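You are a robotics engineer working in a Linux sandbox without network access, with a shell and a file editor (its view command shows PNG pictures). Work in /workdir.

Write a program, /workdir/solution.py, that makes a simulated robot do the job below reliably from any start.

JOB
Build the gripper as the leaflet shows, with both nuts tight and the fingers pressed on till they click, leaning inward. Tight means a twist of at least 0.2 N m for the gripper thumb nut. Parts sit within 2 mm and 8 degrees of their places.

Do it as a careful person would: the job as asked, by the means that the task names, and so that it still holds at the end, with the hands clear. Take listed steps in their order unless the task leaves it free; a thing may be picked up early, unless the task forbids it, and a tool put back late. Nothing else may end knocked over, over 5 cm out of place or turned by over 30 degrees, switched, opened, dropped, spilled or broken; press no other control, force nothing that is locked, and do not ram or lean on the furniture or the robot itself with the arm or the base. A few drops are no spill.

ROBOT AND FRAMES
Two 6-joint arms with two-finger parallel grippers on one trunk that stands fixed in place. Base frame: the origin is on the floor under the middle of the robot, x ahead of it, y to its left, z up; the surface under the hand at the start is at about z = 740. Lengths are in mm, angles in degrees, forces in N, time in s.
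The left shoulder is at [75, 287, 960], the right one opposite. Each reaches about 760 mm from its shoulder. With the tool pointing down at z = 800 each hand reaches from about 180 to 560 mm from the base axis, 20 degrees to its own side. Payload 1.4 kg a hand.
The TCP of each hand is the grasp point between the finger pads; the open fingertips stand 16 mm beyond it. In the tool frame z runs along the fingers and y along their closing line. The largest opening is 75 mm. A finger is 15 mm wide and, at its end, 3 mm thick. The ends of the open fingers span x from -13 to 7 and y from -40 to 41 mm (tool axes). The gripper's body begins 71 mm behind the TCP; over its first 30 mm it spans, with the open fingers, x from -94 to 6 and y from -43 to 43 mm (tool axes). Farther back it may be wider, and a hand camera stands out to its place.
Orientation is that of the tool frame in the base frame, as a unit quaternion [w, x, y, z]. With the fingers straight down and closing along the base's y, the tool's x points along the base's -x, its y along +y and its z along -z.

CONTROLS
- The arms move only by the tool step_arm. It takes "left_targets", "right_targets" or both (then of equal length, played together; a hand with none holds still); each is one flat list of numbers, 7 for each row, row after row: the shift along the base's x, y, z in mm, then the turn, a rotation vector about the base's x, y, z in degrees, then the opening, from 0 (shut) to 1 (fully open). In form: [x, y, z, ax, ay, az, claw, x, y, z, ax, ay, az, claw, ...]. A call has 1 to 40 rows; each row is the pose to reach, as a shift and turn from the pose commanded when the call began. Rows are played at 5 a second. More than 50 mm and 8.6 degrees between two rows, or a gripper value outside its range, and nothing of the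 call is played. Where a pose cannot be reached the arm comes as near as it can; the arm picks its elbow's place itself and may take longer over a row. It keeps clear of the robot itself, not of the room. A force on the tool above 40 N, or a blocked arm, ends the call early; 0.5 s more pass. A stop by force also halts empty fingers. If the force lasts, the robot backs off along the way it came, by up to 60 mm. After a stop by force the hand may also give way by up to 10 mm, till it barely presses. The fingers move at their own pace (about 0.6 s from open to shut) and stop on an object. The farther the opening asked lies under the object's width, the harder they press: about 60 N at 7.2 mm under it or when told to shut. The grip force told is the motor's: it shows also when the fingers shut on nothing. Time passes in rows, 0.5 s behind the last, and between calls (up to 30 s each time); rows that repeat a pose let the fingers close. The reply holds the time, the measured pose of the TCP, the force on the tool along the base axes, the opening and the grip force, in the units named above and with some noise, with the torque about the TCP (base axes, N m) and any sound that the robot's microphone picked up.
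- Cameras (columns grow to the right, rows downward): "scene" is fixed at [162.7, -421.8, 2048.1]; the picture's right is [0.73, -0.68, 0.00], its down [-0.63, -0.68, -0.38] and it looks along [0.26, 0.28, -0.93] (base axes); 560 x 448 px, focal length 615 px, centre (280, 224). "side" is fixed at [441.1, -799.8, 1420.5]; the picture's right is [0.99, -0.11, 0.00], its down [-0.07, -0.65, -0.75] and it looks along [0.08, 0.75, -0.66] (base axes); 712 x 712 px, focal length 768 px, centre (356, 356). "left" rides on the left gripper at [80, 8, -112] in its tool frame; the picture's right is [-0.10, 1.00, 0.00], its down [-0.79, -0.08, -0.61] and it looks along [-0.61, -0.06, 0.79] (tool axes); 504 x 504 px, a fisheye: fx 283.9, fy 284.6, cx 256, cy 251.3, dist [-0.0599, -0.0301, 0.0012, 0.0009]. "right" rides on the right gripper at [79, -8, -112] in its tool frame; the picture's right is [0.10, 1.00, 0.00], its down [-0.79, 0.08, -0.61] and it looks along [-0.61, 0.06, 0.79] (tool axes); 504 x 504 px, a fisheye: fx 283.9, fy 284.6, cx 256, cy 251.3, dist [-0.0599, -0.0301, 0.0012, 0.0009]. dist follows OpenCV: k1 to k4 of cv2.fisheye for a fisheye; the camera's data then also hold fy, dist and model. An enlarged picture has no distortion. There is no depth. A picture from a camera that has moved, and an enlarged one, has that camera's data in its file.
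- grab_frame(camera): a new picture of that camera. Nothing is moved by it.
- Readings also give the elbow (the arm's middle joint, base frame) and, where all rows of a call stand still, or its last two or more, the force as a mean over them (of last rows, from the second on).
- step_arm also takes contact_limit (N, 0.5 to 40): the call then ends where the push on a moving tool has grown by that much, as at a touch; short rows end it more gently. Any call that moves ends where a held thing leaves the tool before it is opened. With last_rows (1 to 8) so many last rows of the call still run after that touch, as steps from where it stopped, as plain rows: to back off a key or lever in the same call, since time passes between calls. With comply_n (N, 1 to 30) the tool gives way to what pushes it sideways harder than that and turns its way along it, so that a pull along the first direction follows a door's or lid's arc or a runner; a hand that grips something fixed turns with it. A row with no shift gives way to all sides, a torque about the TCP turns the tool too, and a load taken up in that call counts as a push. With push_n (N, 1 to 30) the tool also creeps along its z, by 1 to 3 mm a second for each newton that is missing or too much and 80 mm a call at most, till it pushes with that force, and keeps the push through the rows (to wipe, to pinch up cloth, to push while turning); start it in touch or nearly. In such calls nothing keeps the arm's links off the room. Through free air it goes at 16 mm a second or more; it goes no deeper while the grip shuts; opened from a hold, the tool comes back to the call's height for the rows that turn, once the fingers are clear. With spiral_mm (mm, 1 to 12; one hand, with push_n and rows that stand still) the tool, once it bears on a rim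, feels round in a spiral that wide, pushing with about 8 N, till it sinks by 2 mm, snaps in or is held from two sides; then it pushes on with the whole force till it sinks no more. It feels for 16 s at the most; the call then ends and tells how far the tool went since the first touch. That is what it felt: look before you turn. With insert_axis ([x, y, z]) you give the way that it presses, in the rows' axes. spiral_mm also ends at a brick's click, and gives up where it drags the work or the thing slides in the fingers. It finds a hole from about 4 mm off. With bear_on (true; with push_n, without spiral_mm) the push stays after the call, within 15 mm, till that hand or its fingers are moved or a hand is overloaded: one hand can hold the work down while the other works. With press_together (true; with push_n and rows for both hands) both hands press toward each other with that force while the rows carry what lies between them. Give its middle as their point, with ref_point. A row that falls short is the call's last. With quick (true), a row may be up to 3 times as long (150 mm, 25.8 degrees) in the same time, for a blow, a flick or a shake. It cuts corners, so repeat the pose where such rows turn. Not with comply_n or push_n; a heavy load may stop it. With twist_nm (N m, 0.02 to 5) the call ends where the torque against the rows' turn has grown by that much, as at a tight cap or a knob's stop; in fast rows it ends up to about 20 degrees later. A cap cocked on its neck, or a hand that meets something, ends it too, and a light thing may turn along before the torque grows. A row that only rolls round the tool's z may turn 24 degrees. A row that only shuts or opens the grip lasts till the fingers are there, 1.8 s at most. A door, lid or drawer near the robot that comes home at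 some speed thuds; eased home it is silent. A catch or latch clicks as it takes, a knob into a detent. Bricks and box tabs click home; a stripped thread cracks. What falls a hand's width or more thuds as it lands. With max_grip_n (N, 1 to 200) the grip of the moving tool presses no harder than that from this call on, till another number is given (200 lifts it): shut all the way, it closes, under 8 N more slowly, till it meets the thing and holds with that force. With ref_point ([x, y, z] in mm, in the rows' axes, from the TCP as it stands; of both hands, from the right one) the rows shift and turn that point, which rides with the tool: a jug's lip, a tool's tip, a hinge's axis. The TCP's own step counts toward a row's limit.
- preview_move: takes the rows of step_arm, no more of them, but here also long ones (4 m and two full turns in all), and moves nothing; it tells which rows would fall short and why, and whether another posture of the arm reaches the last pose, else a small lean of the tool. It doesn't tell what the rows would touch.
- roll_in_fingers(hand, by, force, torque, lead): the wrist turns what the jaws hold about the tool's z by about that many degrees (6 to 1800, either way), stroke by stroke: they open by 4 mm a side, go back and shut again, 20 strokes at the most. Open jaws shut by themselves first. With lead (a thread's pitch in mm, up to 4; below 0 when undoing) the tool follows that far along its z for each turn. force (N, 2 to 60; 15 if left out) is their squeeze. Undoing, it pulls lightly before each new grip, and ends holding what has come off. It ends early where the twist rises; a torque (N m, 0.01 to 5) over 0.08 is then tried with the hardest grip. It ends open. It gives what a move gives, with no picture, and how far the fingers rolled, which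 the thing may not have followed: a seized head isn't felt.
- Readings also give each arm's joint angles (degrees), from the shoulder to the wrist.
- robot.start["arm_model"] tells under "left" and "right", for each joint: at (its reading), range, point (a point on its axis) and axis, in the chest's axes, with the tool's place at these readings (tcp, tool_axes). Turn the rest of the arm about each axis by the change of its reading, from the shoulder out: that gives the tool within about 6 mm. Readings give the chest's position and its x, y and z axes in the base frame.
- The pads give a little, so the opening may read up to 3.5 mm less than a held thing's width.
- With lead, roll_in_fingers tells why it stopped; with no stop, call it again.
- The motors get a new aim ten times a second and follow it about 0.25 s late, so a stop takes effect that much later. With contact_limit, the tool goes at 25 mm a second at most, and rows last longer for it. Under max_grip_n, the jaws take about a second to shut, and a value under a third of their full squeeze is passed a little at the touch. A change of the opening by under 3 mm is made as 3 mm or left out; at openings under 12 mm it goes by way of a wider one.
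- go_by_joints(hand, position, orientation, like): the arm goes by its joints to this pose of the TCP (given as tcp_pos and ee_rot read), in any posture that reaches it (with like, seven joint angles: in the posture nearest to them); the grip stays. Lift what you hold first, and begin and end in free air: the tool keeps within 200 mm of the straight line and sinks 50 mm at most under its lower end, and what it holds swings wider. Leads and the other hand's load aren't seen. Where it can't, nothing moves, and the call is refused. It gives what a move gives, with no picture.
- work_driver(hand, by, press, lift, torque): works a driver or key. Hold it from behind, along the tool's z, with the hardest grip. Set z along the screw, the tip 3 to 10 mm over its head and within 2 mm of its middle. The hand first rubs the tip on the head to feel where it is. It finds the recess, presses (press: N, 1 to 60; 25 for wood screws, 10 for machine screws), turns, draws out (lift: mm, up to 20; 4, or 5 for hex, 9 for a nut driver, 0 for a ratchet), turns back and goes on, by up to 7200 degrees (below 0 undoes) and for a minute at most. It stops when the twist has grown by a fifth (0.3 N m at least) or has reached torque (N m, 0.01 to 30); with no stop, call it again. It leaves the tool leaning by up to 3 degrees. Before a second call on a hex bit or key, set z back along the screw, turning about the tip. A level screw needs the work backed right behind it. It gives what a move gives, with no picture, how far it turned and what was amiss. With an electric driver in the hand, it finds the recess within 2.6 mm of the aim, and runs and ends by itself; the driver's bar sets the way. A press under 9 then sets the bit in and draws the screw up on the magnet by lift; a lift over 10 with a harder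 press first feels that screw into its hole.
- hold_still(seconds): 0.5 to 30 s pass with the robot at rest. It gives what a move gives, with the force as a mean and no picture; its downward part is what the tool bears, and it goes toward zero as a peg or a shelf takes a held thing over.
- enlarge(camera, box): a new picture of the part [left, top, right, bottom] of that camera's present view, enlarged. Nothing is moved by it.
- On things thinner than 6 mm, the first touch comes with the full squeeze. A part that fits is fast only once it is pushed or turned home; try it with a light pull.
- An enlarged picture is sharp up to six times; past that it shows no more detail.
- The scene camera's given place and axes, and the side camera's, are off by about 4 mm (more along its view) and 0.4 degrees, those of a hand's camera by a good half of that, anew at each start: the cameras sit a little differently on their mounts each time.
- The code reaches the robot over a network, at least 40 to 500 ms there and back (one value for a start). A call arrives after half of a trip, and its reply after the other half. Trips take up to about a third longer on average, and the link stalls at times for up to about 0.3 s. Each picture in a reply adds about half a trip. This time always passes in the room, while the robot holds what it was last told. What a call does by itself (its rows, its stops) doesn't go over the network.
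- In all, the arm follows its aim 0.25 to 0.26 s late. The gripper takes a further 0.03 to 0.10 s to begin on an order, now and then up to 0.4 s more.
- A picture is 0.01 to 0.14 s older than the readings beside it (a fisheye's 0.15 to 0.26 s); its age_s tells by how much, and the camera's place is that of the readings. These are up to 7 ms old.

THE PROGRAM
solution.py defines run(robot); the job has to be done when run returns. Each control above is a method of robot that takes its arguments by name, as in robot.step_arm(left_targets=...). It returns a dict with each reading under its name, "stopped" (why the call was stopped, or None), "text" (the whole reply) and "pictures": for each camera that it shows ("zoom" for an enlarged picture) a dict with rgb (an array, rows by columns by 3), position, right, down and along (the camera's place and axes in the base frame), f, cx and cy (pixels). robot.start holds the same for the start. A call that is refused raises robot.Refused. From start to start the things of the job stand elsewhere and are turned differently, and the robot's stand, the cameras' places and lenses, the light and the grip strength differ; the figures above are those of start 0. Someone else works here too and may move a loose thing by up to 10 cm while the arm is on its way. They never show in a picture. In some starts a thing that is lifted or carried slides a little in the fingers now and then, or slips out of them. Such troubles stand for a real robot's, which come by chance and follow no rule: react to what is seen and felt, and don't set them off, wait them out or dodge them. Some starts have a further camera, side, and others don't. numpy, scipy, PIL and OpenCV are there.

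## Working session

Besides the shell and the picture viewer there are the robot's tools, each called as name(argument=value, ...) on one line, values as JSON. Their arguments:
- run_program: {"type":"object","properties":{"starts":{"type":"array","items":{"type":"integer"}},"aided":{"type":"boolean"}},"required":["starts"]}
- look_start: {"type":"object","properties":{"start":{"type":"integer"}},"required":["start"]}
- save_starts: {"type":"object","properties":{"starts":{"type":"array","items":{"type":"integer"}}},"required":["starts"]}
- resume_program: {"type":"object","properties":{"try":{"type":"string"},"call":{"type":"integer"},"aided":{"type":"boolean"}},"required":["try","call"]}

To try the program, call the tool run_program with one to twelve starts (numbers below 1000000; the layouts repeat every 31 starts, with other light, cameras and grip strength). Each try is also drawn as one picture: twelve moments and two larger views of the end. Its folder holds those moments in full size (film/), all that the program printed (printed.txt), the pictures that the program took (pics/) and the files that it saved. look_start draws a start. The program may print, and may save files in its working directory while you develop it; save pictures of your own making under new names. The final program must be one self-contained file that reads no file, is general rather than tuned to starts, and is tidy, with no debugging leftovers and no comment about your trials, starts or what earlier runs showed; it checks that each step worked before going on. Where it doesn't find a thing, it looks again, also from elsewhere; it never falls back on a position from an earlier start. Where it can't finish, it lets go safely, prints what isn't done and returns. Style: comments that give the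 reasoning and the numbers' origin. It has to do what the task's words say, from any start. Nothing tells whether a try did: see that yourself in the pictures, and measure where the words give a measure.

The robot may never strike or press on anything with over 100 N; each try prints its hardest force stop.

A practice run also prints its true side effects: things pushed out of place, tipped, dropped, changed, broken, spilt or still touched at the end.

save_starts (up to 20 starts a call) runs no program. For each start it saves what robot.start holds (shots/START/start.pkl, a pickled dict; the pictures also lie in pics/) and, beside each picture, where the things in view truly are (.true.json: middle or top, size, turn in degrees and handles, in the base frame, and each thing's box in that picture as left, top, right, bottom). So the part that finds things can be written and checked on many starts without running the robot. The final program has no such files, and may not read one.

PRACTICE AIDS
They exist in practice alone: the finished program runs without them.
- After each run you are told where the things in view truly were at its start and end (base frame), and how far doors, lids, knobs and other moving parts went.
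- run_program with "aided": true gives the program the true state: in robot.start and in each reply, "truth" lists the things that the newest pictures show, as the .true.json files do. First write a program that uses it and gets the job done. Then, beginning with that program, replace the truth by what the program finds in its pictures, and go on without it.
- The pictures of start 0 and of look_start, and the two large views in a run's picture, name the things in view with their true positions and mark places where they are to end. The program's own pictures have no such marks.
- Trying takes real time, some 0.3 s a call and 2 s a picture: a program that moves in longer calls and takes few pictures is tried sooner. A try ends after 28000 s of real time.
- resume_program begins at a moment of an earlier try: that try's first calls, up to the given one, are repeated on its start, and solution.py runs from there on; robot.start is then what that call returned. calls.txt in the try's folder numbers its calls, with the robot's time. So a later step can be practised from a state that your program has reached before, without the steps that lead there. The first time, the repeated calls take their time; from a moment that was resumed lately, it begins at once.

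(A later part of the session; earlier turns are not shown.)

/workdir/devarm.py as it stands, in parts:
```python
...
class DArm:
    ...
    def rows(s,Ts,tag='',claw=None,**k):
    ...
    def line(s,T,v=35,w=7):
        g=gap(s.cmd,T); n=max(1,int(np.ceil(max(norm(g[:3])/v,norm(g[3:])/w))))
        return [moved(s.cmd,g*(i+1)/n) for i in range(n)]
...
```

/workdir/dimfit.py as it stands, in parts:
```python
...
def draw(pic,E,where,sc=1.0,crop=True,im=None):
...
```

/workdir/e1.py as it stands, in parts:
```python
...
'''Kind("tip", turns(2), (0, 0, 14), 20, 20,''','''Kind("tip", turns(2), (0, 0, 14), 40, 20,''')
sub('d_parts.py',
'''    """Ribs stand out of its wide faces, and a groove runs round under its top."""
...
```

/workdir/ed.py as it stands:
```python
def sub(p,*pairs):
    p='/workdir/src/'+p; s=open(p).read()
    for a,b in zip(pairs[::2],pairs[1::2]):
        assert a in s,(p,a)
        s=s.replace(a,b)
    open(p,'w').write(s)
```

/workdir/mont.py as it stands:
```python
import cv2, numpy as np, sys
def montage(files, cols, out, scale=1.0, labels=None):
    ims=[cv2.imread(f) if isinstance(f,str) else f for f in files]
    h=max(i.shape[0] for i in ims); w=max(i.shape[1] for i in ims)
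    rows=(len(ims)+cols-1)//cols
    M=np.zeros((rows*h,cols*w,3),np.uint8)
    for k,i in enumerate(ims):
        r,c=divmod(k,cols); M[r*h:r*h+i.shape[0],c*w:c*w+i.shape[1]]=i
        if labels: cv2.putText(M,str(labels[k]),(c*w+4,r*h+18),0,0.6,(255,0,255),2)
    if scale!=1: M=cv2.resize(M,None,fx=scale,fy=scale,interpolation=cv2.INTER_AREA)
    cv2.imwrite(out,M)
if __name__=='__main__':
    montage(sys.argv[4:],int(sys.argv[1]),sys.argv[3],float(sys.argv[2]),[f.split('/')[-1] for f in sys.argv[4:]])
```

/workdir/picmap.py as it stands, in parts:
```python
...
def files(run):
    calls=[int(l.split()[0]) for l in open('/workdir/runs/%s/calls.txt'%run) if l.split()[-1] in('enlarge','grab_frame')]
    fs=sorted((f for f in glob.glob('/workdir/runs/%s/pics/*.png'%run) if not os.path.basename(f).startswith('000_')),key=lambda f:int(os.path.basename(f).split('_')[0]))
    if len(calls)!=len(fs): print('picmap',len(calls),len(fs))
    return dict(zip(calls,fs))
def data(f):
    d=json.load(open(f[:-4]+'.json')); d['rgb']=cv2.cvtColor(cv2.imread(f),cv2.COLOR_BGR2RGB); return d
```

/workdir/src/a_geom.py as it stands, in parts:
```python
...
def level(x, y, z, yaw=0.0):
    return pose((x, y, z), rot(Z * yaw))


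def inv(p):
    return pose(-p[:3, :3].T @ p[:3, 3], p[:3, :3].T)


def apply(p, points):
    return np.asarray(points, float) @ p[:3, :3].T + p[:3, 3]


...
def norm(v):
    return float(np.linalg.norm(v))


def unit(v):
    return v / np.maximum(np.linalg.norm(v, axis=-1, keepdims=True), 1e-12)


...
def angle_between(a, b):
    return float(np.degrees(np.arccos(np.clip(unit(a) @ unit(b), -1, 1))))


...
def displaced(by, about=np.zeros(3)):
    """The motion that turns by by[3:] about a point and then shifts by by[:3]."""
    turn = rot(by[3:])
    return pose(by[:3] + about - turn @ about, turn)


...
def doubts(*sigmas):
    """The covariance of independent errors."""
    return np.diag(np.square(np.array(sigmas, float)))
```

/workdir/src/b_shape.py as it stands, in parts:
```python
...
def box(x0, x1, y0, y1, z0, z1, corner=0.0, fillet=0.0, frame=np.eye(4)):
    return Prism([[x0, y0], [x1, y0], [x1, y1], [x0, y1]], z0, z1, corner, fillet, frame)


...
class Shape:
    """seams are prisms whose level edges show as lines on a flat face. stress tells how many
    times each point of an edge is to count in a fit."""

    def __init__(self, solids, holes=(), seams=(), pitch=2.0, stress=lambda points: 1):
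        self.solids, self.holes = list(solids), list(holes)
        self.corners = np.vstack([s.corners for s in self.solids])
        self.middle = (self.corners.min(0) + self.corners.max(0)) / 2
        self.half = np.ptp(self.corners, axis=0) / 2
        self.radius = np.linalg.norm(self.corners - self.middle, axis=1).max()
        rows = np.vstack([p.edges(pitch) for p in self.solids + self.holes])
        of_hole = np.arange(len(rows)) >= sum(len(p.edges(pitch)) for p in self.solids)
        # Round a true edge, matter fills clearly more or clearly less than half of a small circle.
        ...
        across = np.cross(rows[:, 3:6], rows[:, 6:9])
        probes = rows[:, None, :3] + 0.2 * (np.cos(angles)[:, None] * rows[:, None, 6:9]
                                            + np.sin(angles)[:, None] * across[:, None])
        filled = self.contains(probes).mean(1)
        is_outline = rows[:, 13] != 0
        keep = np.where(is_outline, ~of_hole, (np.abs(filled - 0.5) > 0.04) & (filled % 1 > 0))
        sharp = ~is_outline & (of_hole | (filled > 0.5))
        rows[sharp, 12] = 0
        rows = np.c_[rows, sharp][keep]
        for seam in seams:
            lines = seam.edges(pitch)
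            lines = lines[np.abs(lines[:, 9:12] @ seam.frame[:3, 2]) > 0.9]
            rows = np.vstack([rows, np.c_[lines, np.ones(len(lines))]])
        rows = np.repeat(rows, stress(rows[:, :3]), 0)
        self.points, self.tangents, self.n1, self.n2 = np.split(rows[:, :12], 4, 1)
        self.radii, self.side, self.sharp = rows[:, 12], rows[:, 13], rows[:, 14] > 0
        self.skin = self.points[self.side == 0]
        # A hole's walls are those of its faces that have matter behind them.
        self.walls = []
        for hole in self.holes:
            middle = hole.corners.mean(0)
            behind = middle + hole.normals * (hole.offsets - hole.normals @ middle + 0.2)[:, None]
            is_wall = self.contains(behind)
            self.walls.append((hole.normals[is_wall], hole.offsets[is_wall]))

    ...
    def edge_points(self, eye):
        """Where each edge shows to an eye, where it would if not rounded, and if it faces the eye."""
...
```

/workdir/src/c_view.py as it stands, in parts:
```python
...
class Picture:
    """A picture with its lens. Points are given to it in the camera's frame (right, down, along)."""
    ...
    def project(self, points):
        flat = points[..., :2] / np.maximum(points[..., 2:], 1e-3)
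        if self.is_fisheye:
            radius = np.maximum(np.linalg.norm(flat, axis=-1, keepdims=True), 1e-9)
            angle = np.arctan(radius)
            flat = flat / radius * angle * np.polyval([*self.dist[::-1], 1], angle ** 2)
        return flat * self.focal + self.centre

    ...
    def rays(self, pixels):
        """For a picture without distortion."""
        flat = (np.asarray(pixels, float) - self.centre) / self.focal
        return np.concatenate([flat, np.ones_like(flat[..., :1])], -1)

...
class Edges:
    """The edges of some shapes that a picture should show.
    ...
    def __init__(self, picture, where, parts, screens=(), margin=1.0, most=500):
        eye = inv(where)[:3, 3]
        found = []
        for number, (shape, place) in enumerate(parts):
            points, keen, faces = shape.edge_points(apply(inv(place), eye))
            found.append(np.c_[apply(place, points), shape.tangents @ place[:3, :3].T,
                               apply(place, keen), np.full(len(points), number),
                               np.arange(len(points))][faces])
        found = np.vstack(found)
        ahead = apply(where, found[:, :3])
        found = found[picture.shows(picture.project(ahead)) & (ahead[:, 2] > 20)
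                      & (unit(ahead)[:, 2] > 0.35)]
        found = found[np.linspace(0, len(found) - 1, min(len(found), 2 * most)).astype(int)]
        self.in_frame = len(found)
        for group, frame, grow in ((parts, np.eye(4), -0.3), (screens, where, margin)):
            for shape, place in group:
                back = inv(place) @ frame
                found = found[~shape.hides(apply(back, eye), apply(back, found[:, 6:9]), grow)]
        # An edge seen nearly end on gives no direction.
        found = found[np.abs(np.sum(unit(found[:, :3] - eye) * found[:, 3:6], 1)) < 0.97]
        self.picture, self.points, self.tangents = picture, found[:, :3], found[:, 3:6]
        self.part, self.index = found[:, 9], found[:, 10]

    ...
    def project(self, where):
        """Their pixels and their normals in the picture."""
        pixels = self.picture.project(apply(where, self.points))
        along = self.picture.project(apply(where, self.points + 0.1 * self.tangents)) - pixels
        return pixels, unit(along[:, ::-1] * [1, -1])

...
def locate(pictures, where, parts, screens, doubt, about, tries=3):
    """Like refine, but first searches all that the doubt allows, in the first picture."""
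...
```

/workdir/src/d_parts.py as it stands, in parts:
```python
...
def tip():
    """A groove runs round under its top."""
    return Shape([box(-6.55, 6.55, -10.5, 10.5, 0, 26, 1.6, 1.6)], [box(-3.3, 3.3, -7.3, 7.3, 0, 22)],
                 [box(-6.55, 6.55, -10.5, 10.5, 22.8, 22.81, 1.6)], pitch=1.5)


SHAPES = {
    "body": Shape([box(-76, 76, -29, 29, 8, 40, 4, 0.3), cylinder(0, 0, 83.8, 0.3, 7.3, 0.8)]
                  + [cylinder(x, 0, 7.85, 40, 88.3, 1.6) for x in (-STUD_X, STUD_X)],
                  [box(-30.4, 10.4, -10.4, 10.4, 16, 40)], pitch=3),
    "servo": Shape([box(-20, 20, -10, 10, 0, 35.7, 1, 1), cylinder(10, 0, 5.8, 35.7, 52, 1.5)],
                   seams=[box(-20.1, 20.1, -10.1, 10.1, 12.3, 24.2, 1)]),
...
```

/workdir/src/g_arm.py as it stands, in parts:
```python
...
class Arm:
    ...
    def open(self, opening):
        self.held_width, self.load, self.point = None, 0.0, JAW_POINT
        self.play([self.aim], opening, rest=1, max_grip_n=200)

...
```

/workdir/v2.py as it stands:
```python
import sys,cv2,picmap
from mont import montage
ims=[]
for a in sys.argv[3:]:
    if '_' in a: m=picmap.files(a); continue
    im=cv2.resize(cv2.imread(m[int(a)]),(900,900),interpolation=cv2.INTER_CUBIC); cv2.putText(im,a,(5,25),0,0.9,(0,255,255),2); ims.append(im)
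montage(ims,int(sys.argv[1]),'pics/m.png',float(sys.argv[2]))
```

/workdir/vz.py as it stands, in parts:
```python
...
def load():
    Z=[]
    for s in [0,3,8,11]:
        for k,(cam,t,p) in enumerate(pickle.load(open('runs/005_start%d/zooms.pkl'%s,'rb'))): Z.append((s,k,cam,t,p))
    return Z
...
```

View /workdir/pics/m.png

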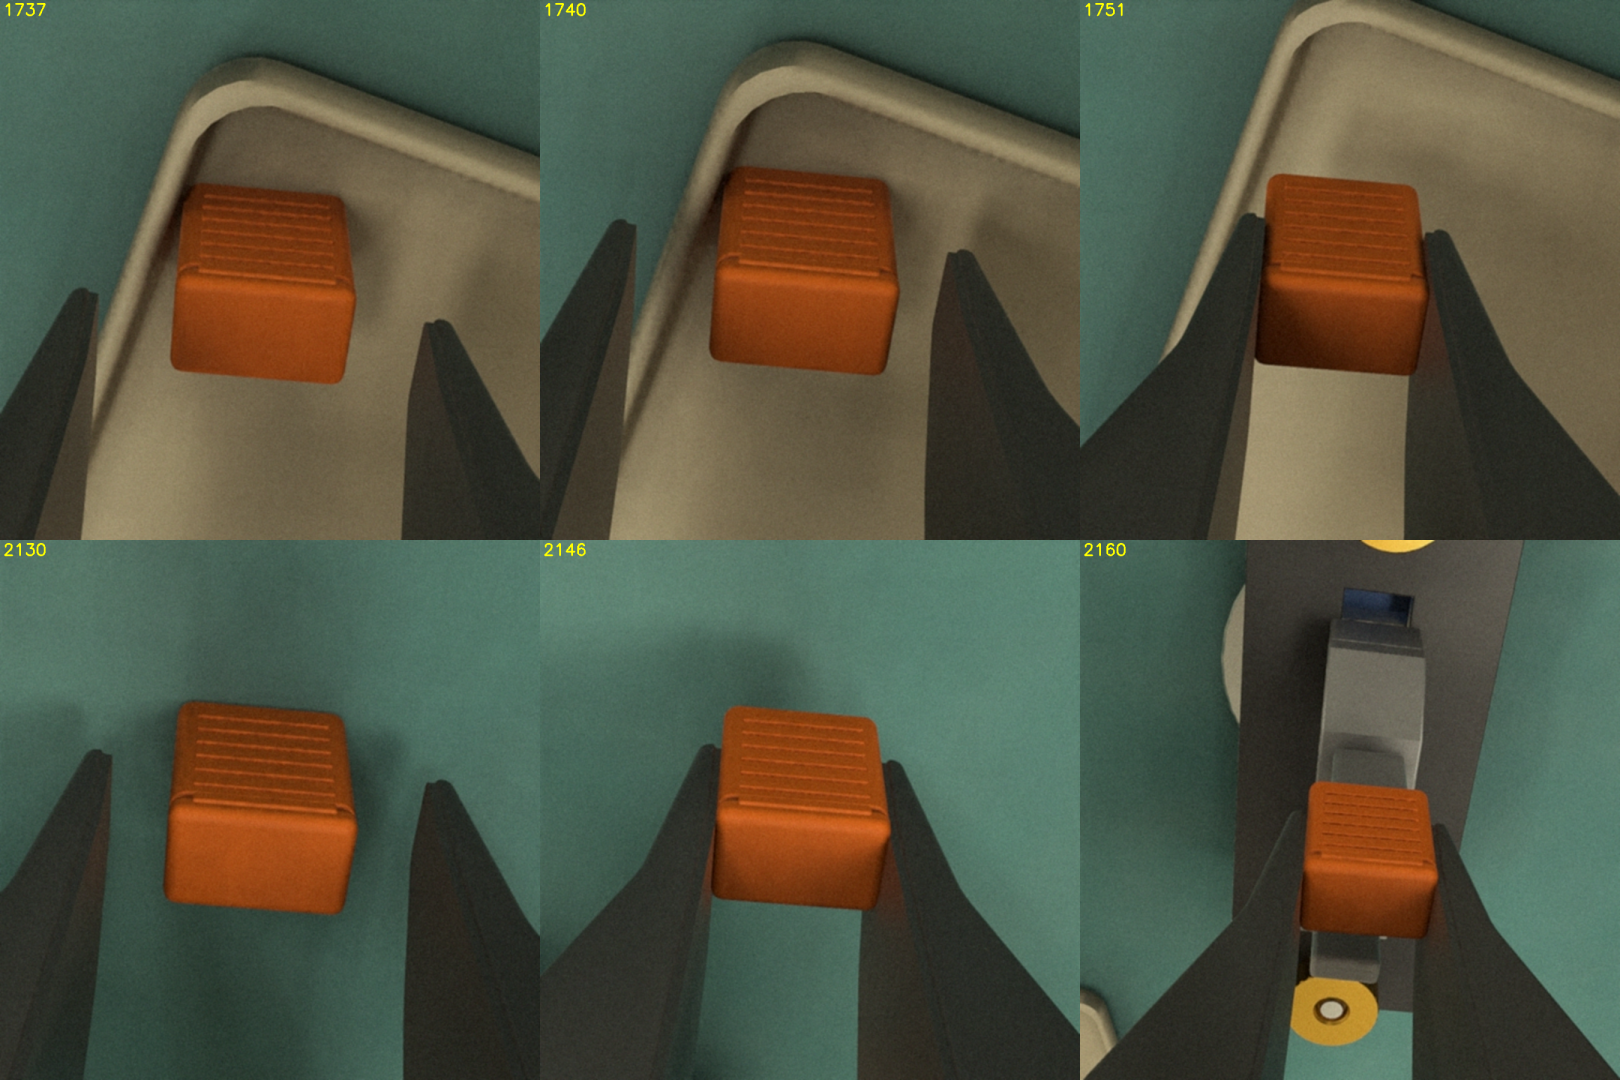

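```bash
cd /workdir; cat picmap.py; for r in 025_start993 025_start994 030_start1002 023_start5 023_start11 020_start11; do echo $r $(grep -E "m[0-9]+ tip \+0" runs/$r/log.txt | awk '{print $1 ($7=="held"?"h":"")}' | uniq | tr '\n' ' '); done; ls pics | head -80
```

```text
import glob,os,json,cv2,numpy as np
def files(run):
    calls=[int(l.split()[0]) for l in open('/workdir/runs/%s/calls.txt'%run) if l.split()[-1] in('enlarge','grab_frame')]
    fs=sorted((f for f in glob.glob('/workdir/runs/%s/pics/*.png'%run) if not os.path.basename(f).startswith('000_')),key=lambda f:int(os.path.basename(f).split('_')[0]))
    if len(calls)!=len(fs): print('picmap',len(calls),len(fs))
    return dict(zip(calls,fs))
def data(f):
    d=json.load(open(f[:-4]+'.json')); d['rgb']=cv2.cvtColor(cv2.imread(f),cv2.COLOR_BGR2RGB); return d
025_start993 31 758 759 794 795 936 937 1148 1149 1183 1184 1651 1658 1663 1675h 1678h 1683h 1692h 1712h 1721h 1731h 1743h 1754h 1762h 1767h 1771h 1785h 1800h 1810h 1821h 1829h 1837h 1844h 1853h 1891h 1904 1905 1907 1914 1923 1936h 1938 1939h 1946h 1954h 1977h 1995 1996 1998 1999 2017 2018
025_start994 50 410 411 1269 1270 1586 1592 1597 1609h 1612h 1617h 1622h 1637h 1661 1662 1664 1669 1675 1687h 1689 1690h 1696h 1700h 1714h 1722h 1730h 1738h 1746h 1753 1754h 1760h 1768h 1782h 1790h 1798h 1807h 1814h 1821 1822h 1829h 1834h 1847h 1855h 1864h 1872h 1880h 1919 1924 1926 1932 1939 1955h 1957 1958h 1965h 1974h 1986h 2003h 2021 2022 2024 2025 2049 2050
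030_start1002 31 107 108 169 170 232 233 295 296 1732 1737 1740 1751h 1754h 1758h 1764h 1778h 1786h 1800h 1809h 1820h 1829h 1842h 1856h 1865h 1870h 1875h 1886h 1893h 1901h 1911h 1921h 1931h 1945h 1959h 1968h 1973h 1978h 1987h 2001h 2011h 2025h 2033h 2045h 2059h 2073h 2112 2117 2118 2120 2126 2130 2146h 2149h 2154h 2160h 2171h 2185h 2192h 2217h 2233 2234 2236 2242 2246 2260h 2262 2263h 2268h 2276h 2289h 2299h 2320 2321 2323 2324
023_start5 1544 1550 1555 1567h 1570h 1576h 1586h 1619h 1626h 1635 1637 1642 1647 1663h 1666h 1673h 1681h 1699h 1711h 1720
023_start11 1398 1404 1409 1423h 1426h 1432h 1442h 1469h 1474h 1483 1485 1490 1499 1514h 1517h 1523h 1533h 1544h 1552h 1560h 1569h 1580h 1593h 1599h 1608
020_start11
leaflet.png
m.png
m1.png
m2.png
```

```bash
cd /workdir; python v2.py 4 0.45 025_start993 1663 1923 1904 1995 025_start994 1597 1675 1939 2021 023_start5 1555 1647 1720 023_start11 1409 1499 1608 030_start1002 2246 2320
```

```text
(no output)
```

View /workdir/pics/m.png

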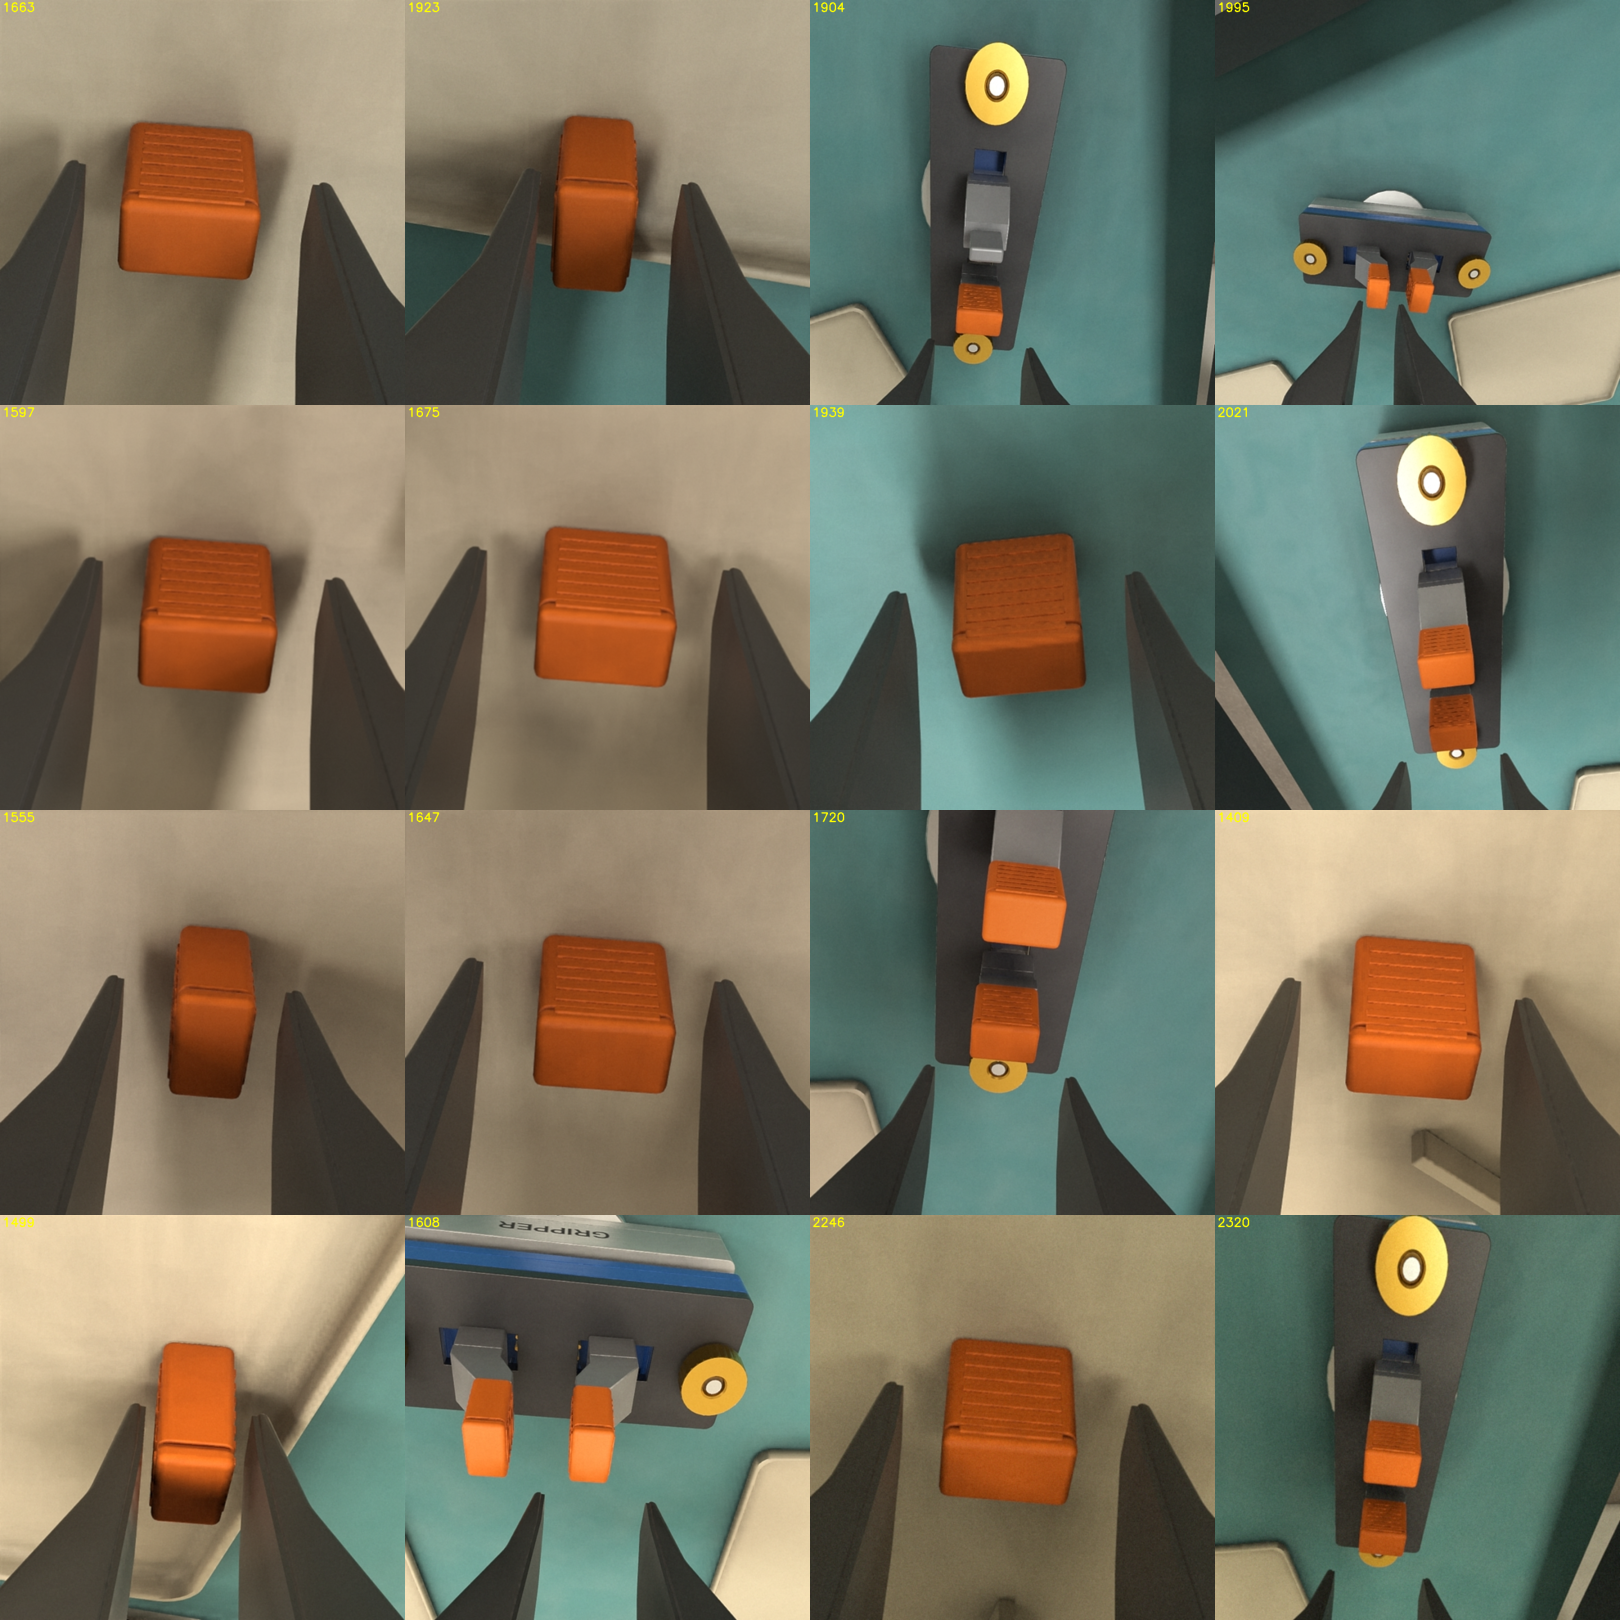

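View /workdir/pics/leaflet.png

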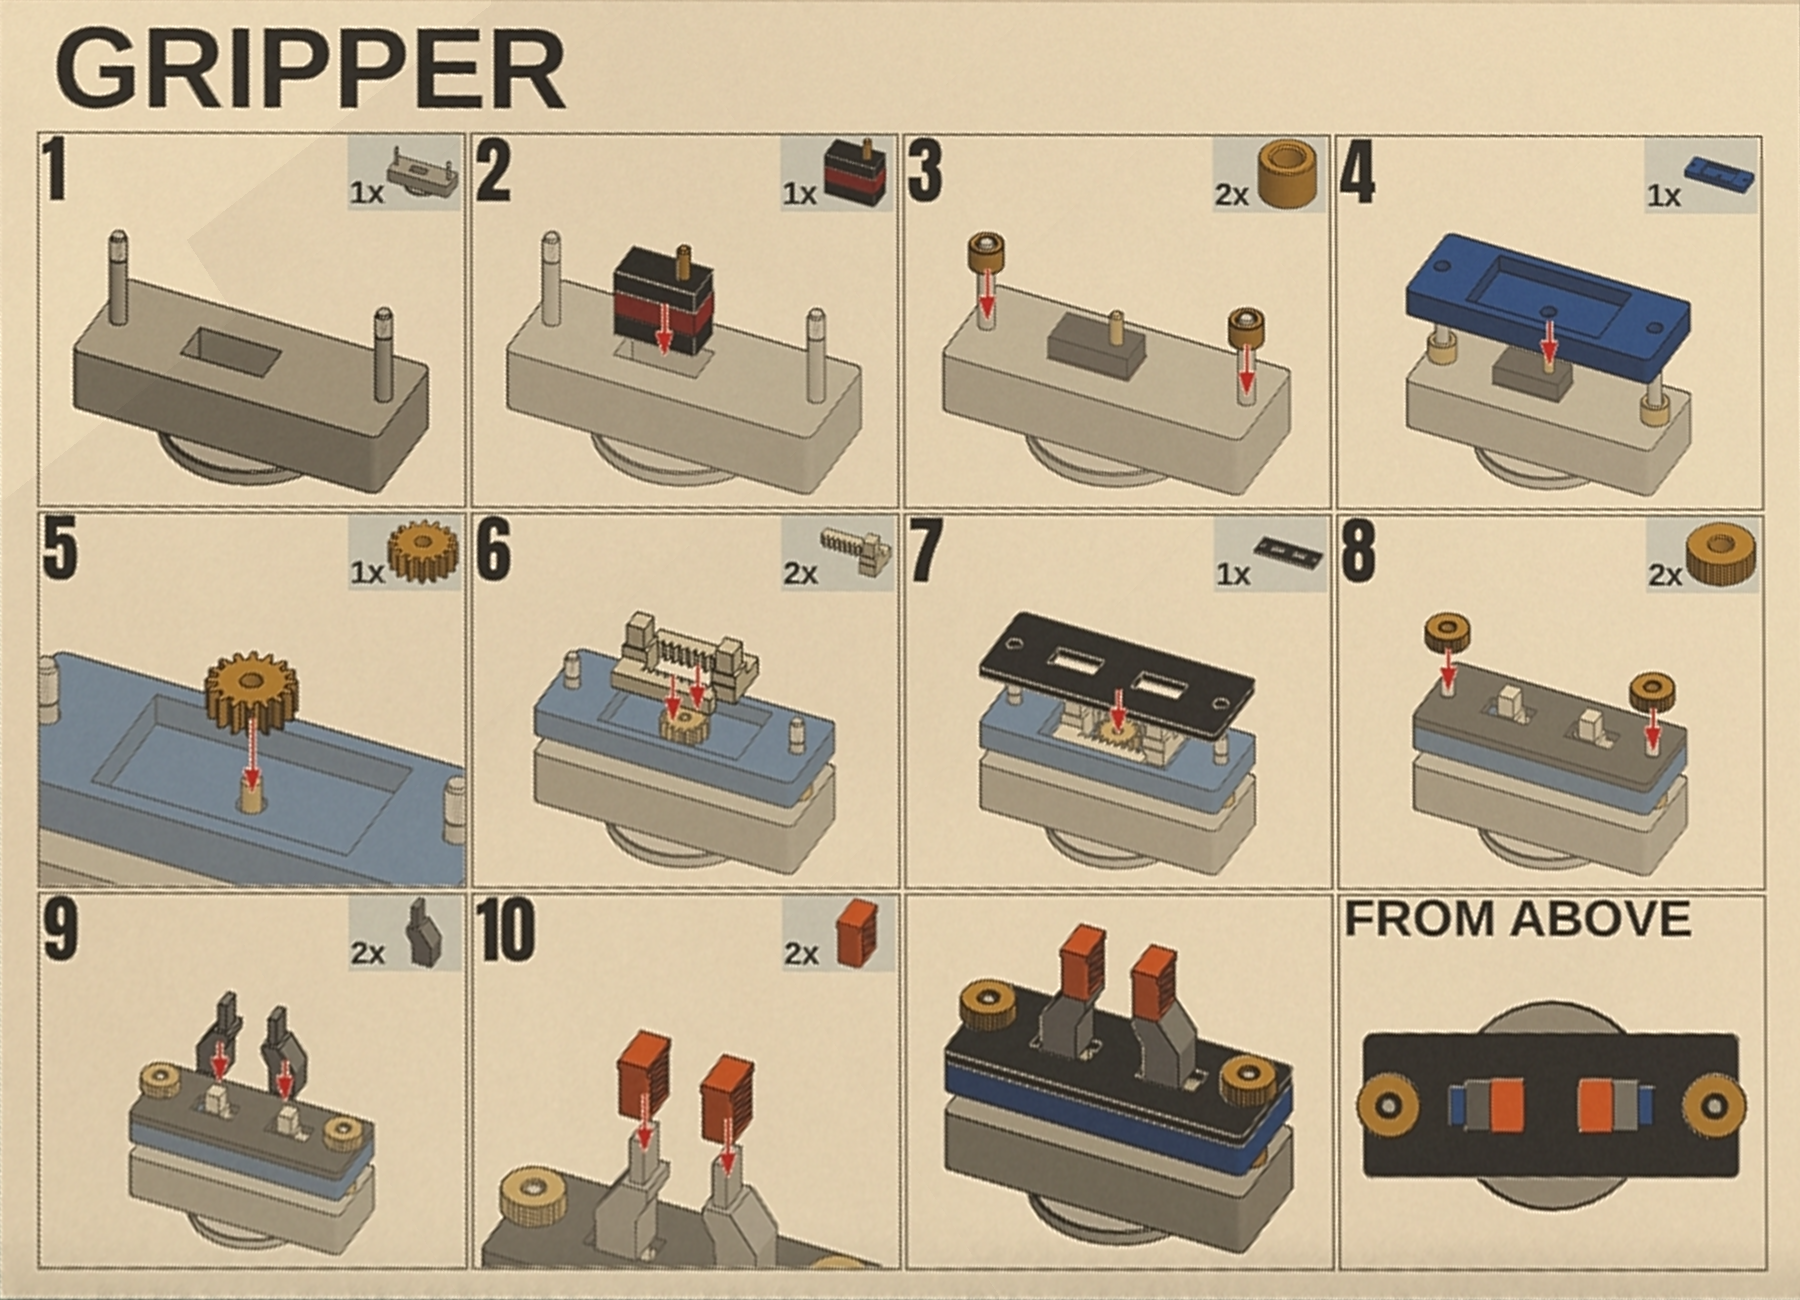

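```bash
cd /workdir; cat > an28.py <<'E'
from dev import *
import picmap
from dimfit import *
views=[('025_start993',1663,0),('025_start994',1597,0),('025_start994',1675,0),('023_start5',1647,0),('023_start11',1409,0),('030_start1002',2246,0),('030_start1002',1740,0),('030_start1002',2130,0),('025_start993',1923,1),('023_start5',1555,1),('023_start11',1499,1)]
def make(p): return Shape([box(-p['a'],p['a'],-p['b'],p['b'],0,p['h'],p['r'],p['r'])],pitch=1)
P=dict(a=6.55,b=10.5,h=26,r=1.6)
V=[]
for run,call,narrow in views:
    pic=Picture(picmap.data(picmap.files(run)[call]))
    # the tip stands upright on the line of sight through the middle of the orange patch
    r,g,b=[pic.rgb[...,k].astype(float) for k in range(3)]
    m=(r>1.7*g)&(r>80); ys,xs=np.nonzero(m); ray=unit(pic.rays([xs.mean(),ys.mean()]))
    best=None
    right=pic.told[:3,0]; yaw=np.degrees(np.arctan2(right[1],right[0]))+90*(1-narrow)
    for dist in (145,155,165):
        mid=apply(pic.told,ray*dist); where=inv(pic.told)@level(mid[0],mid[1],mid[2]-13,yaw)
        f=locate([pic],where,[(make(P),np.eye(4))],[],doubts(4,4,4,3,3,8),np.array([0,0,13.]))
        if best is None or f.quality>best.quality: best=f
    print(run,call,best.quality,norm(best.where[:3,3]),angle_between((pic.told@best.where)[:3,2],Z))
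    V.append([pic,best.where])
pickle.dump(V,open('tipviews.pkl','wb'))
out=[]
for (pic,where),v in zip(V,views):
    eye=inv(where)[:3,3]
    zs=np.arange(28,-2,-0.05); us=np.arange(-12,12,0.1)
    if v[2]: G=np.stack(np.broadcast_arrays(us[None],np.sign(eye[1])*10.5,zs[:,None]),-1)
    else: G=np.stack(np.broadcast_arrays(np.sign(eye[0])*6.55,us[None],zs[:,None]),-1)
    px=pic.project(apply(where,G.reshape(-1,3))).reshape(*G.shape[:2],2).astype(np.float32)
    im=cv2.remap(pic.rgb[:,:,::-1].copy(),px,None,cv2.INTER_CUBIC)
    for z in range(0,28,2): cv2.putText(im,str(z),(0,int((28-z)*20)+4),0,0.4,(255,255,255),1); cv2.line(im,(18,(28-z)*20),(26,(28-z)*20),(255,255,255))
    out.append(im)
montage(out,6,'pics/m.png',1.0)
E
python an28.py
```

```text
025_start993 1663 0.7147845029830933 163.59350047969406 8.171548491457669
025_start994 1597 0.7107654809951782 163.51372497968163 3.946545187404027
025_start994 1675 0.7313176393508911 164.6973874805764 5.284528306529472
023_start5 1647 0.8358721137046814 164.93329453738764 2.0770872894242367
023_start11 1409 0.8370249271392822 158.90212281975894 2.5723250934658144
030_start1002 2246 0.813255786895752 162.72759811867905 1.3733901503089274
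030_start1002 1740 0.7390938401222229 169.68385543154022 3.7302315578034695
030_start1002 2130 0.8161847591400146 165.6022254387602 5.899925414885469
025_start993 1923 0.7837160229682922 164.82478112788564 7.167042424655933
023_start5 1555 0.7306690812110901 163.32060830746425 2.277103098473794
023_start11 1499 0.7861161231994629 151.08654384512016 2.8469372968868645
```

View /workdir/pics/m.png

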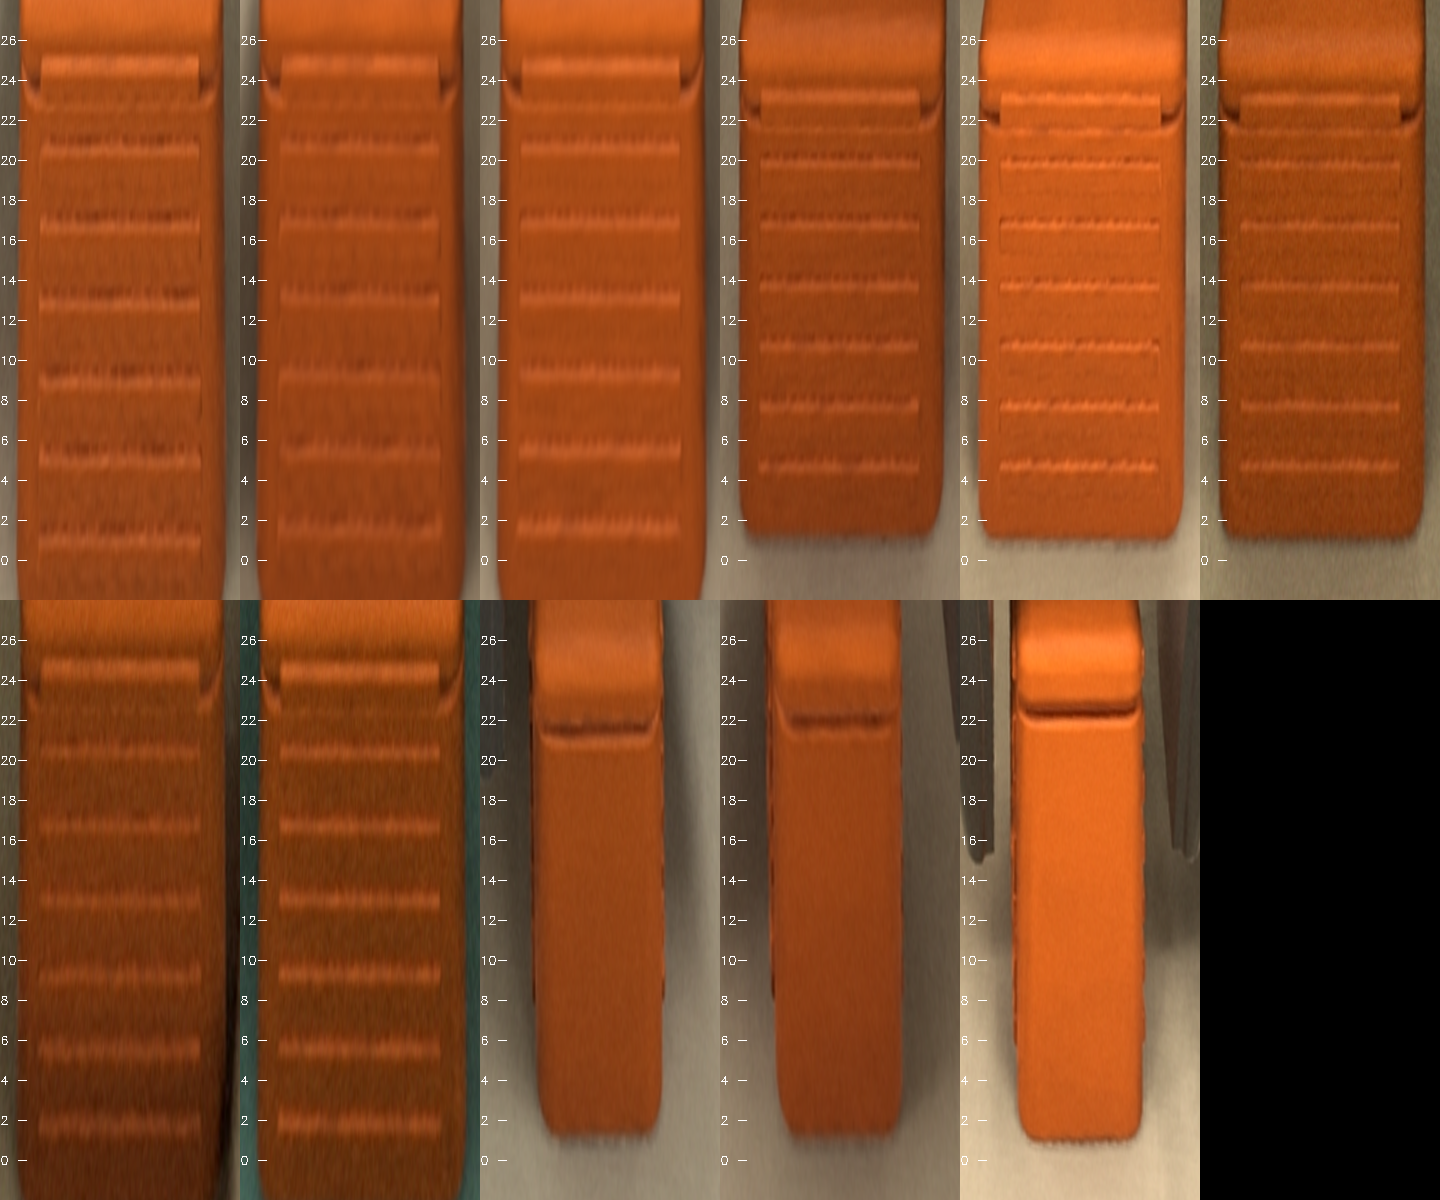

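```bash
cd /workdir; cp -r src src_bak3; python - <<'E'
from ed import sub
sub('b_shape.py','''    """seams are prisms whose level edges show as lines on a flat face. stress tells how many
    times each point of an edge is to count in a fit."""

    def __init__(self, solids, holes=(), seams=(), pitch=2.0, stress=lambda points: 1):''',
'''    """seams are prisms whose level edges show as lines on a flat face, in pictures with at least
    seam_scale pixels to the mm. stress tells how many times each point of an edge is to count in a fit."""

    def __init__(self, solids, holes=(), seams=(), seam_scale=0.0, pitch=2.0, stress=lambda points: 1):''',
'''        rows = np.c_[rows, sharp][keep]
''','''        rows = np.c_[rows, sharp, 0 * sharp][keep]
''',
'''            rows = np.vstack([rows, np.c_[lines, np.ones(len(lines))]])''',
'''            rows = np.vstack([rows, np.c_[lines, np.tile([1, seam_scale], (len(lines), 1))]])''',
'''        self.radii, self.side, self.sharp = rows[:, 12], rows[:, 13], rows[:, 14] > 0
''','''        self.radii, self.side, self.sharp, self.least_scale = rows[:, 12], rows[:, 13], rows[:, 14] > 0, rows[:, 15]
''')
sub('c_view.py','''            points, keen, faces = shape.edge_points(apply(inv(place), eye))
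''','''            points, keen, faces = shape.edge_points(apply(inv(place), eye))
            faces &= shape.least_scale < picture.focal[0] / norm(eye - place[:3, 3])
''')
sub('d_parts.py','''    """A groove runs round under its top."""
    return Shape([box(-6.55, 6.55, -10.5, 10.5, 0, 26, 1.6, 1.6)], [box(-3.3, 3.3, -7.3, 7.3, 0, 22)],
                 [box(-6.55, 6.55, -10.5, 10.5, 22.8, 22.81, 1.6)], pitch=1.5)''',
'''    """Its wide faces are ribbed, and on its narrow ones a groove runs under its top."""
    lines = [box(-6.55, 6.55, -8, 8, z, z + 3) for z in (4.7, 10.7, 16.7)] + [box(-5, 5, -10.5, 10.5, 22.1, 22.2)]
    return Shape([box(-6.55, 6.55, -10.5, 10.5, 0, 26, 1.6, 1.6)], [box(-3.3, 3.3, -7.3, 7.3, 0, 22)],
                 lines, seam_scale=4, pitch=1.5)''')
E
cat > an29.py <<'E'
from dev import *
from dimfit import draw, montage
V=pickle.load(open('tipviews.pkl','rb')); ims=[]
for pic,where in V:
    out=[]
    for k in range(4):
        rng=np.random.default_rng(k); w=where@displaced(rng.normal(size=6)*[1,1,1,2,2,2],np.array([0,0,13.]))
        f=locate([pic],w,[(SHAPES['tip'],np.eye(4))],[],doubts(3,3,3,5,5,5),np.array([0,0,13.]))
        out.append('q %.2f d %.1f t %.1f'%(f.quality,norm(apply(f.where,[0,0,13])),angle_between((pic.told@f.where)[:3,2],Z)))
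    print('%.1f'%(pic.focal[0]/160),' | '.join(out))
    ims.append(draw(pic,Edges(pic,f.where,[(SHAPES['tip'],np.eye(4))]),f.where,1.6))
montage(ims,6,'pics/m.png',1.0)
E
python an29.py
```

```text
7.2 q 0.67 d 152.3 t 7.0 | q 0.65 d 152.1 t 6.9 | q 0.68 d 153.1 t 7.0 | q 0.67 d 152.3 t 7.0
7.1 q 0.64 d 152.3 t 3.6 | q 0.64 d 152.2 t 3.5 | q 0.64 d 153.1 t 4.1 | q 0.66 d 152.4 t 3.6
7.3 q 0.62 d 153.0 t 2.9 | q 0.63 d 153.0 t 2.9 | q 0.66 d 154.0 t 3.2 | q 0.62 d 153.0 t 2.9
7.3 q 0.68 d 154.4 t 2.3 | q 0.66 d 154.3 t 2.2 | q 0.67 d 154.4 t 2.3 | q 0.68 d 154.4 t 2.3
6.8 q 0.67 d 149.6 t 2.7 | q 0.67 d 149.6 t 2.7 | q 0.68 d 149.6 t 2.8 | q 0.67 d 149.6 t 2.7
7.1 q 0.66 d 153.2 t 1.7 | q 0.65 d 153.2 t 1.7 | q 0.65 d 153.2 t 1.7 | q 0.66 d 153.2 t 1.7
7.5 q 0.63 d 158.3 t 3.1 | q 0.68 d 157.9 t 2.9 | q 0.67 d 158.0 t 2.9 | q 0.63 d 158.2 t 3.1
7.4 q 0.67 d 154.2 t 0.1 | q 0.67 d 154.2 t 0.1 | q 0.69 d 154.3 t 0.1 | q 0.67 d 154.2 t 0.1
6.6 q 0.66 d 153.0 t 6.2 | q 0.66 d 152.4 t 6.7 | q 0.65 d 152.6 t 6.6 | q 0.63 d 152.2 t 5.4
6.5 q 0.63 d 150.7 t 1.1 | q 0.63 d 150.6 t 0.9 | q 0.63 d 150.6 t 0.9 | q 0.63 d 150.9 t 1.1
6.2 q 0.76 d 141.1 t 5.5 | q 0.76 d 142.0 t 3.2 | q 0.75 d 142.1 t 3.3 | q 0.76 d 142.1 t 3.3
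```

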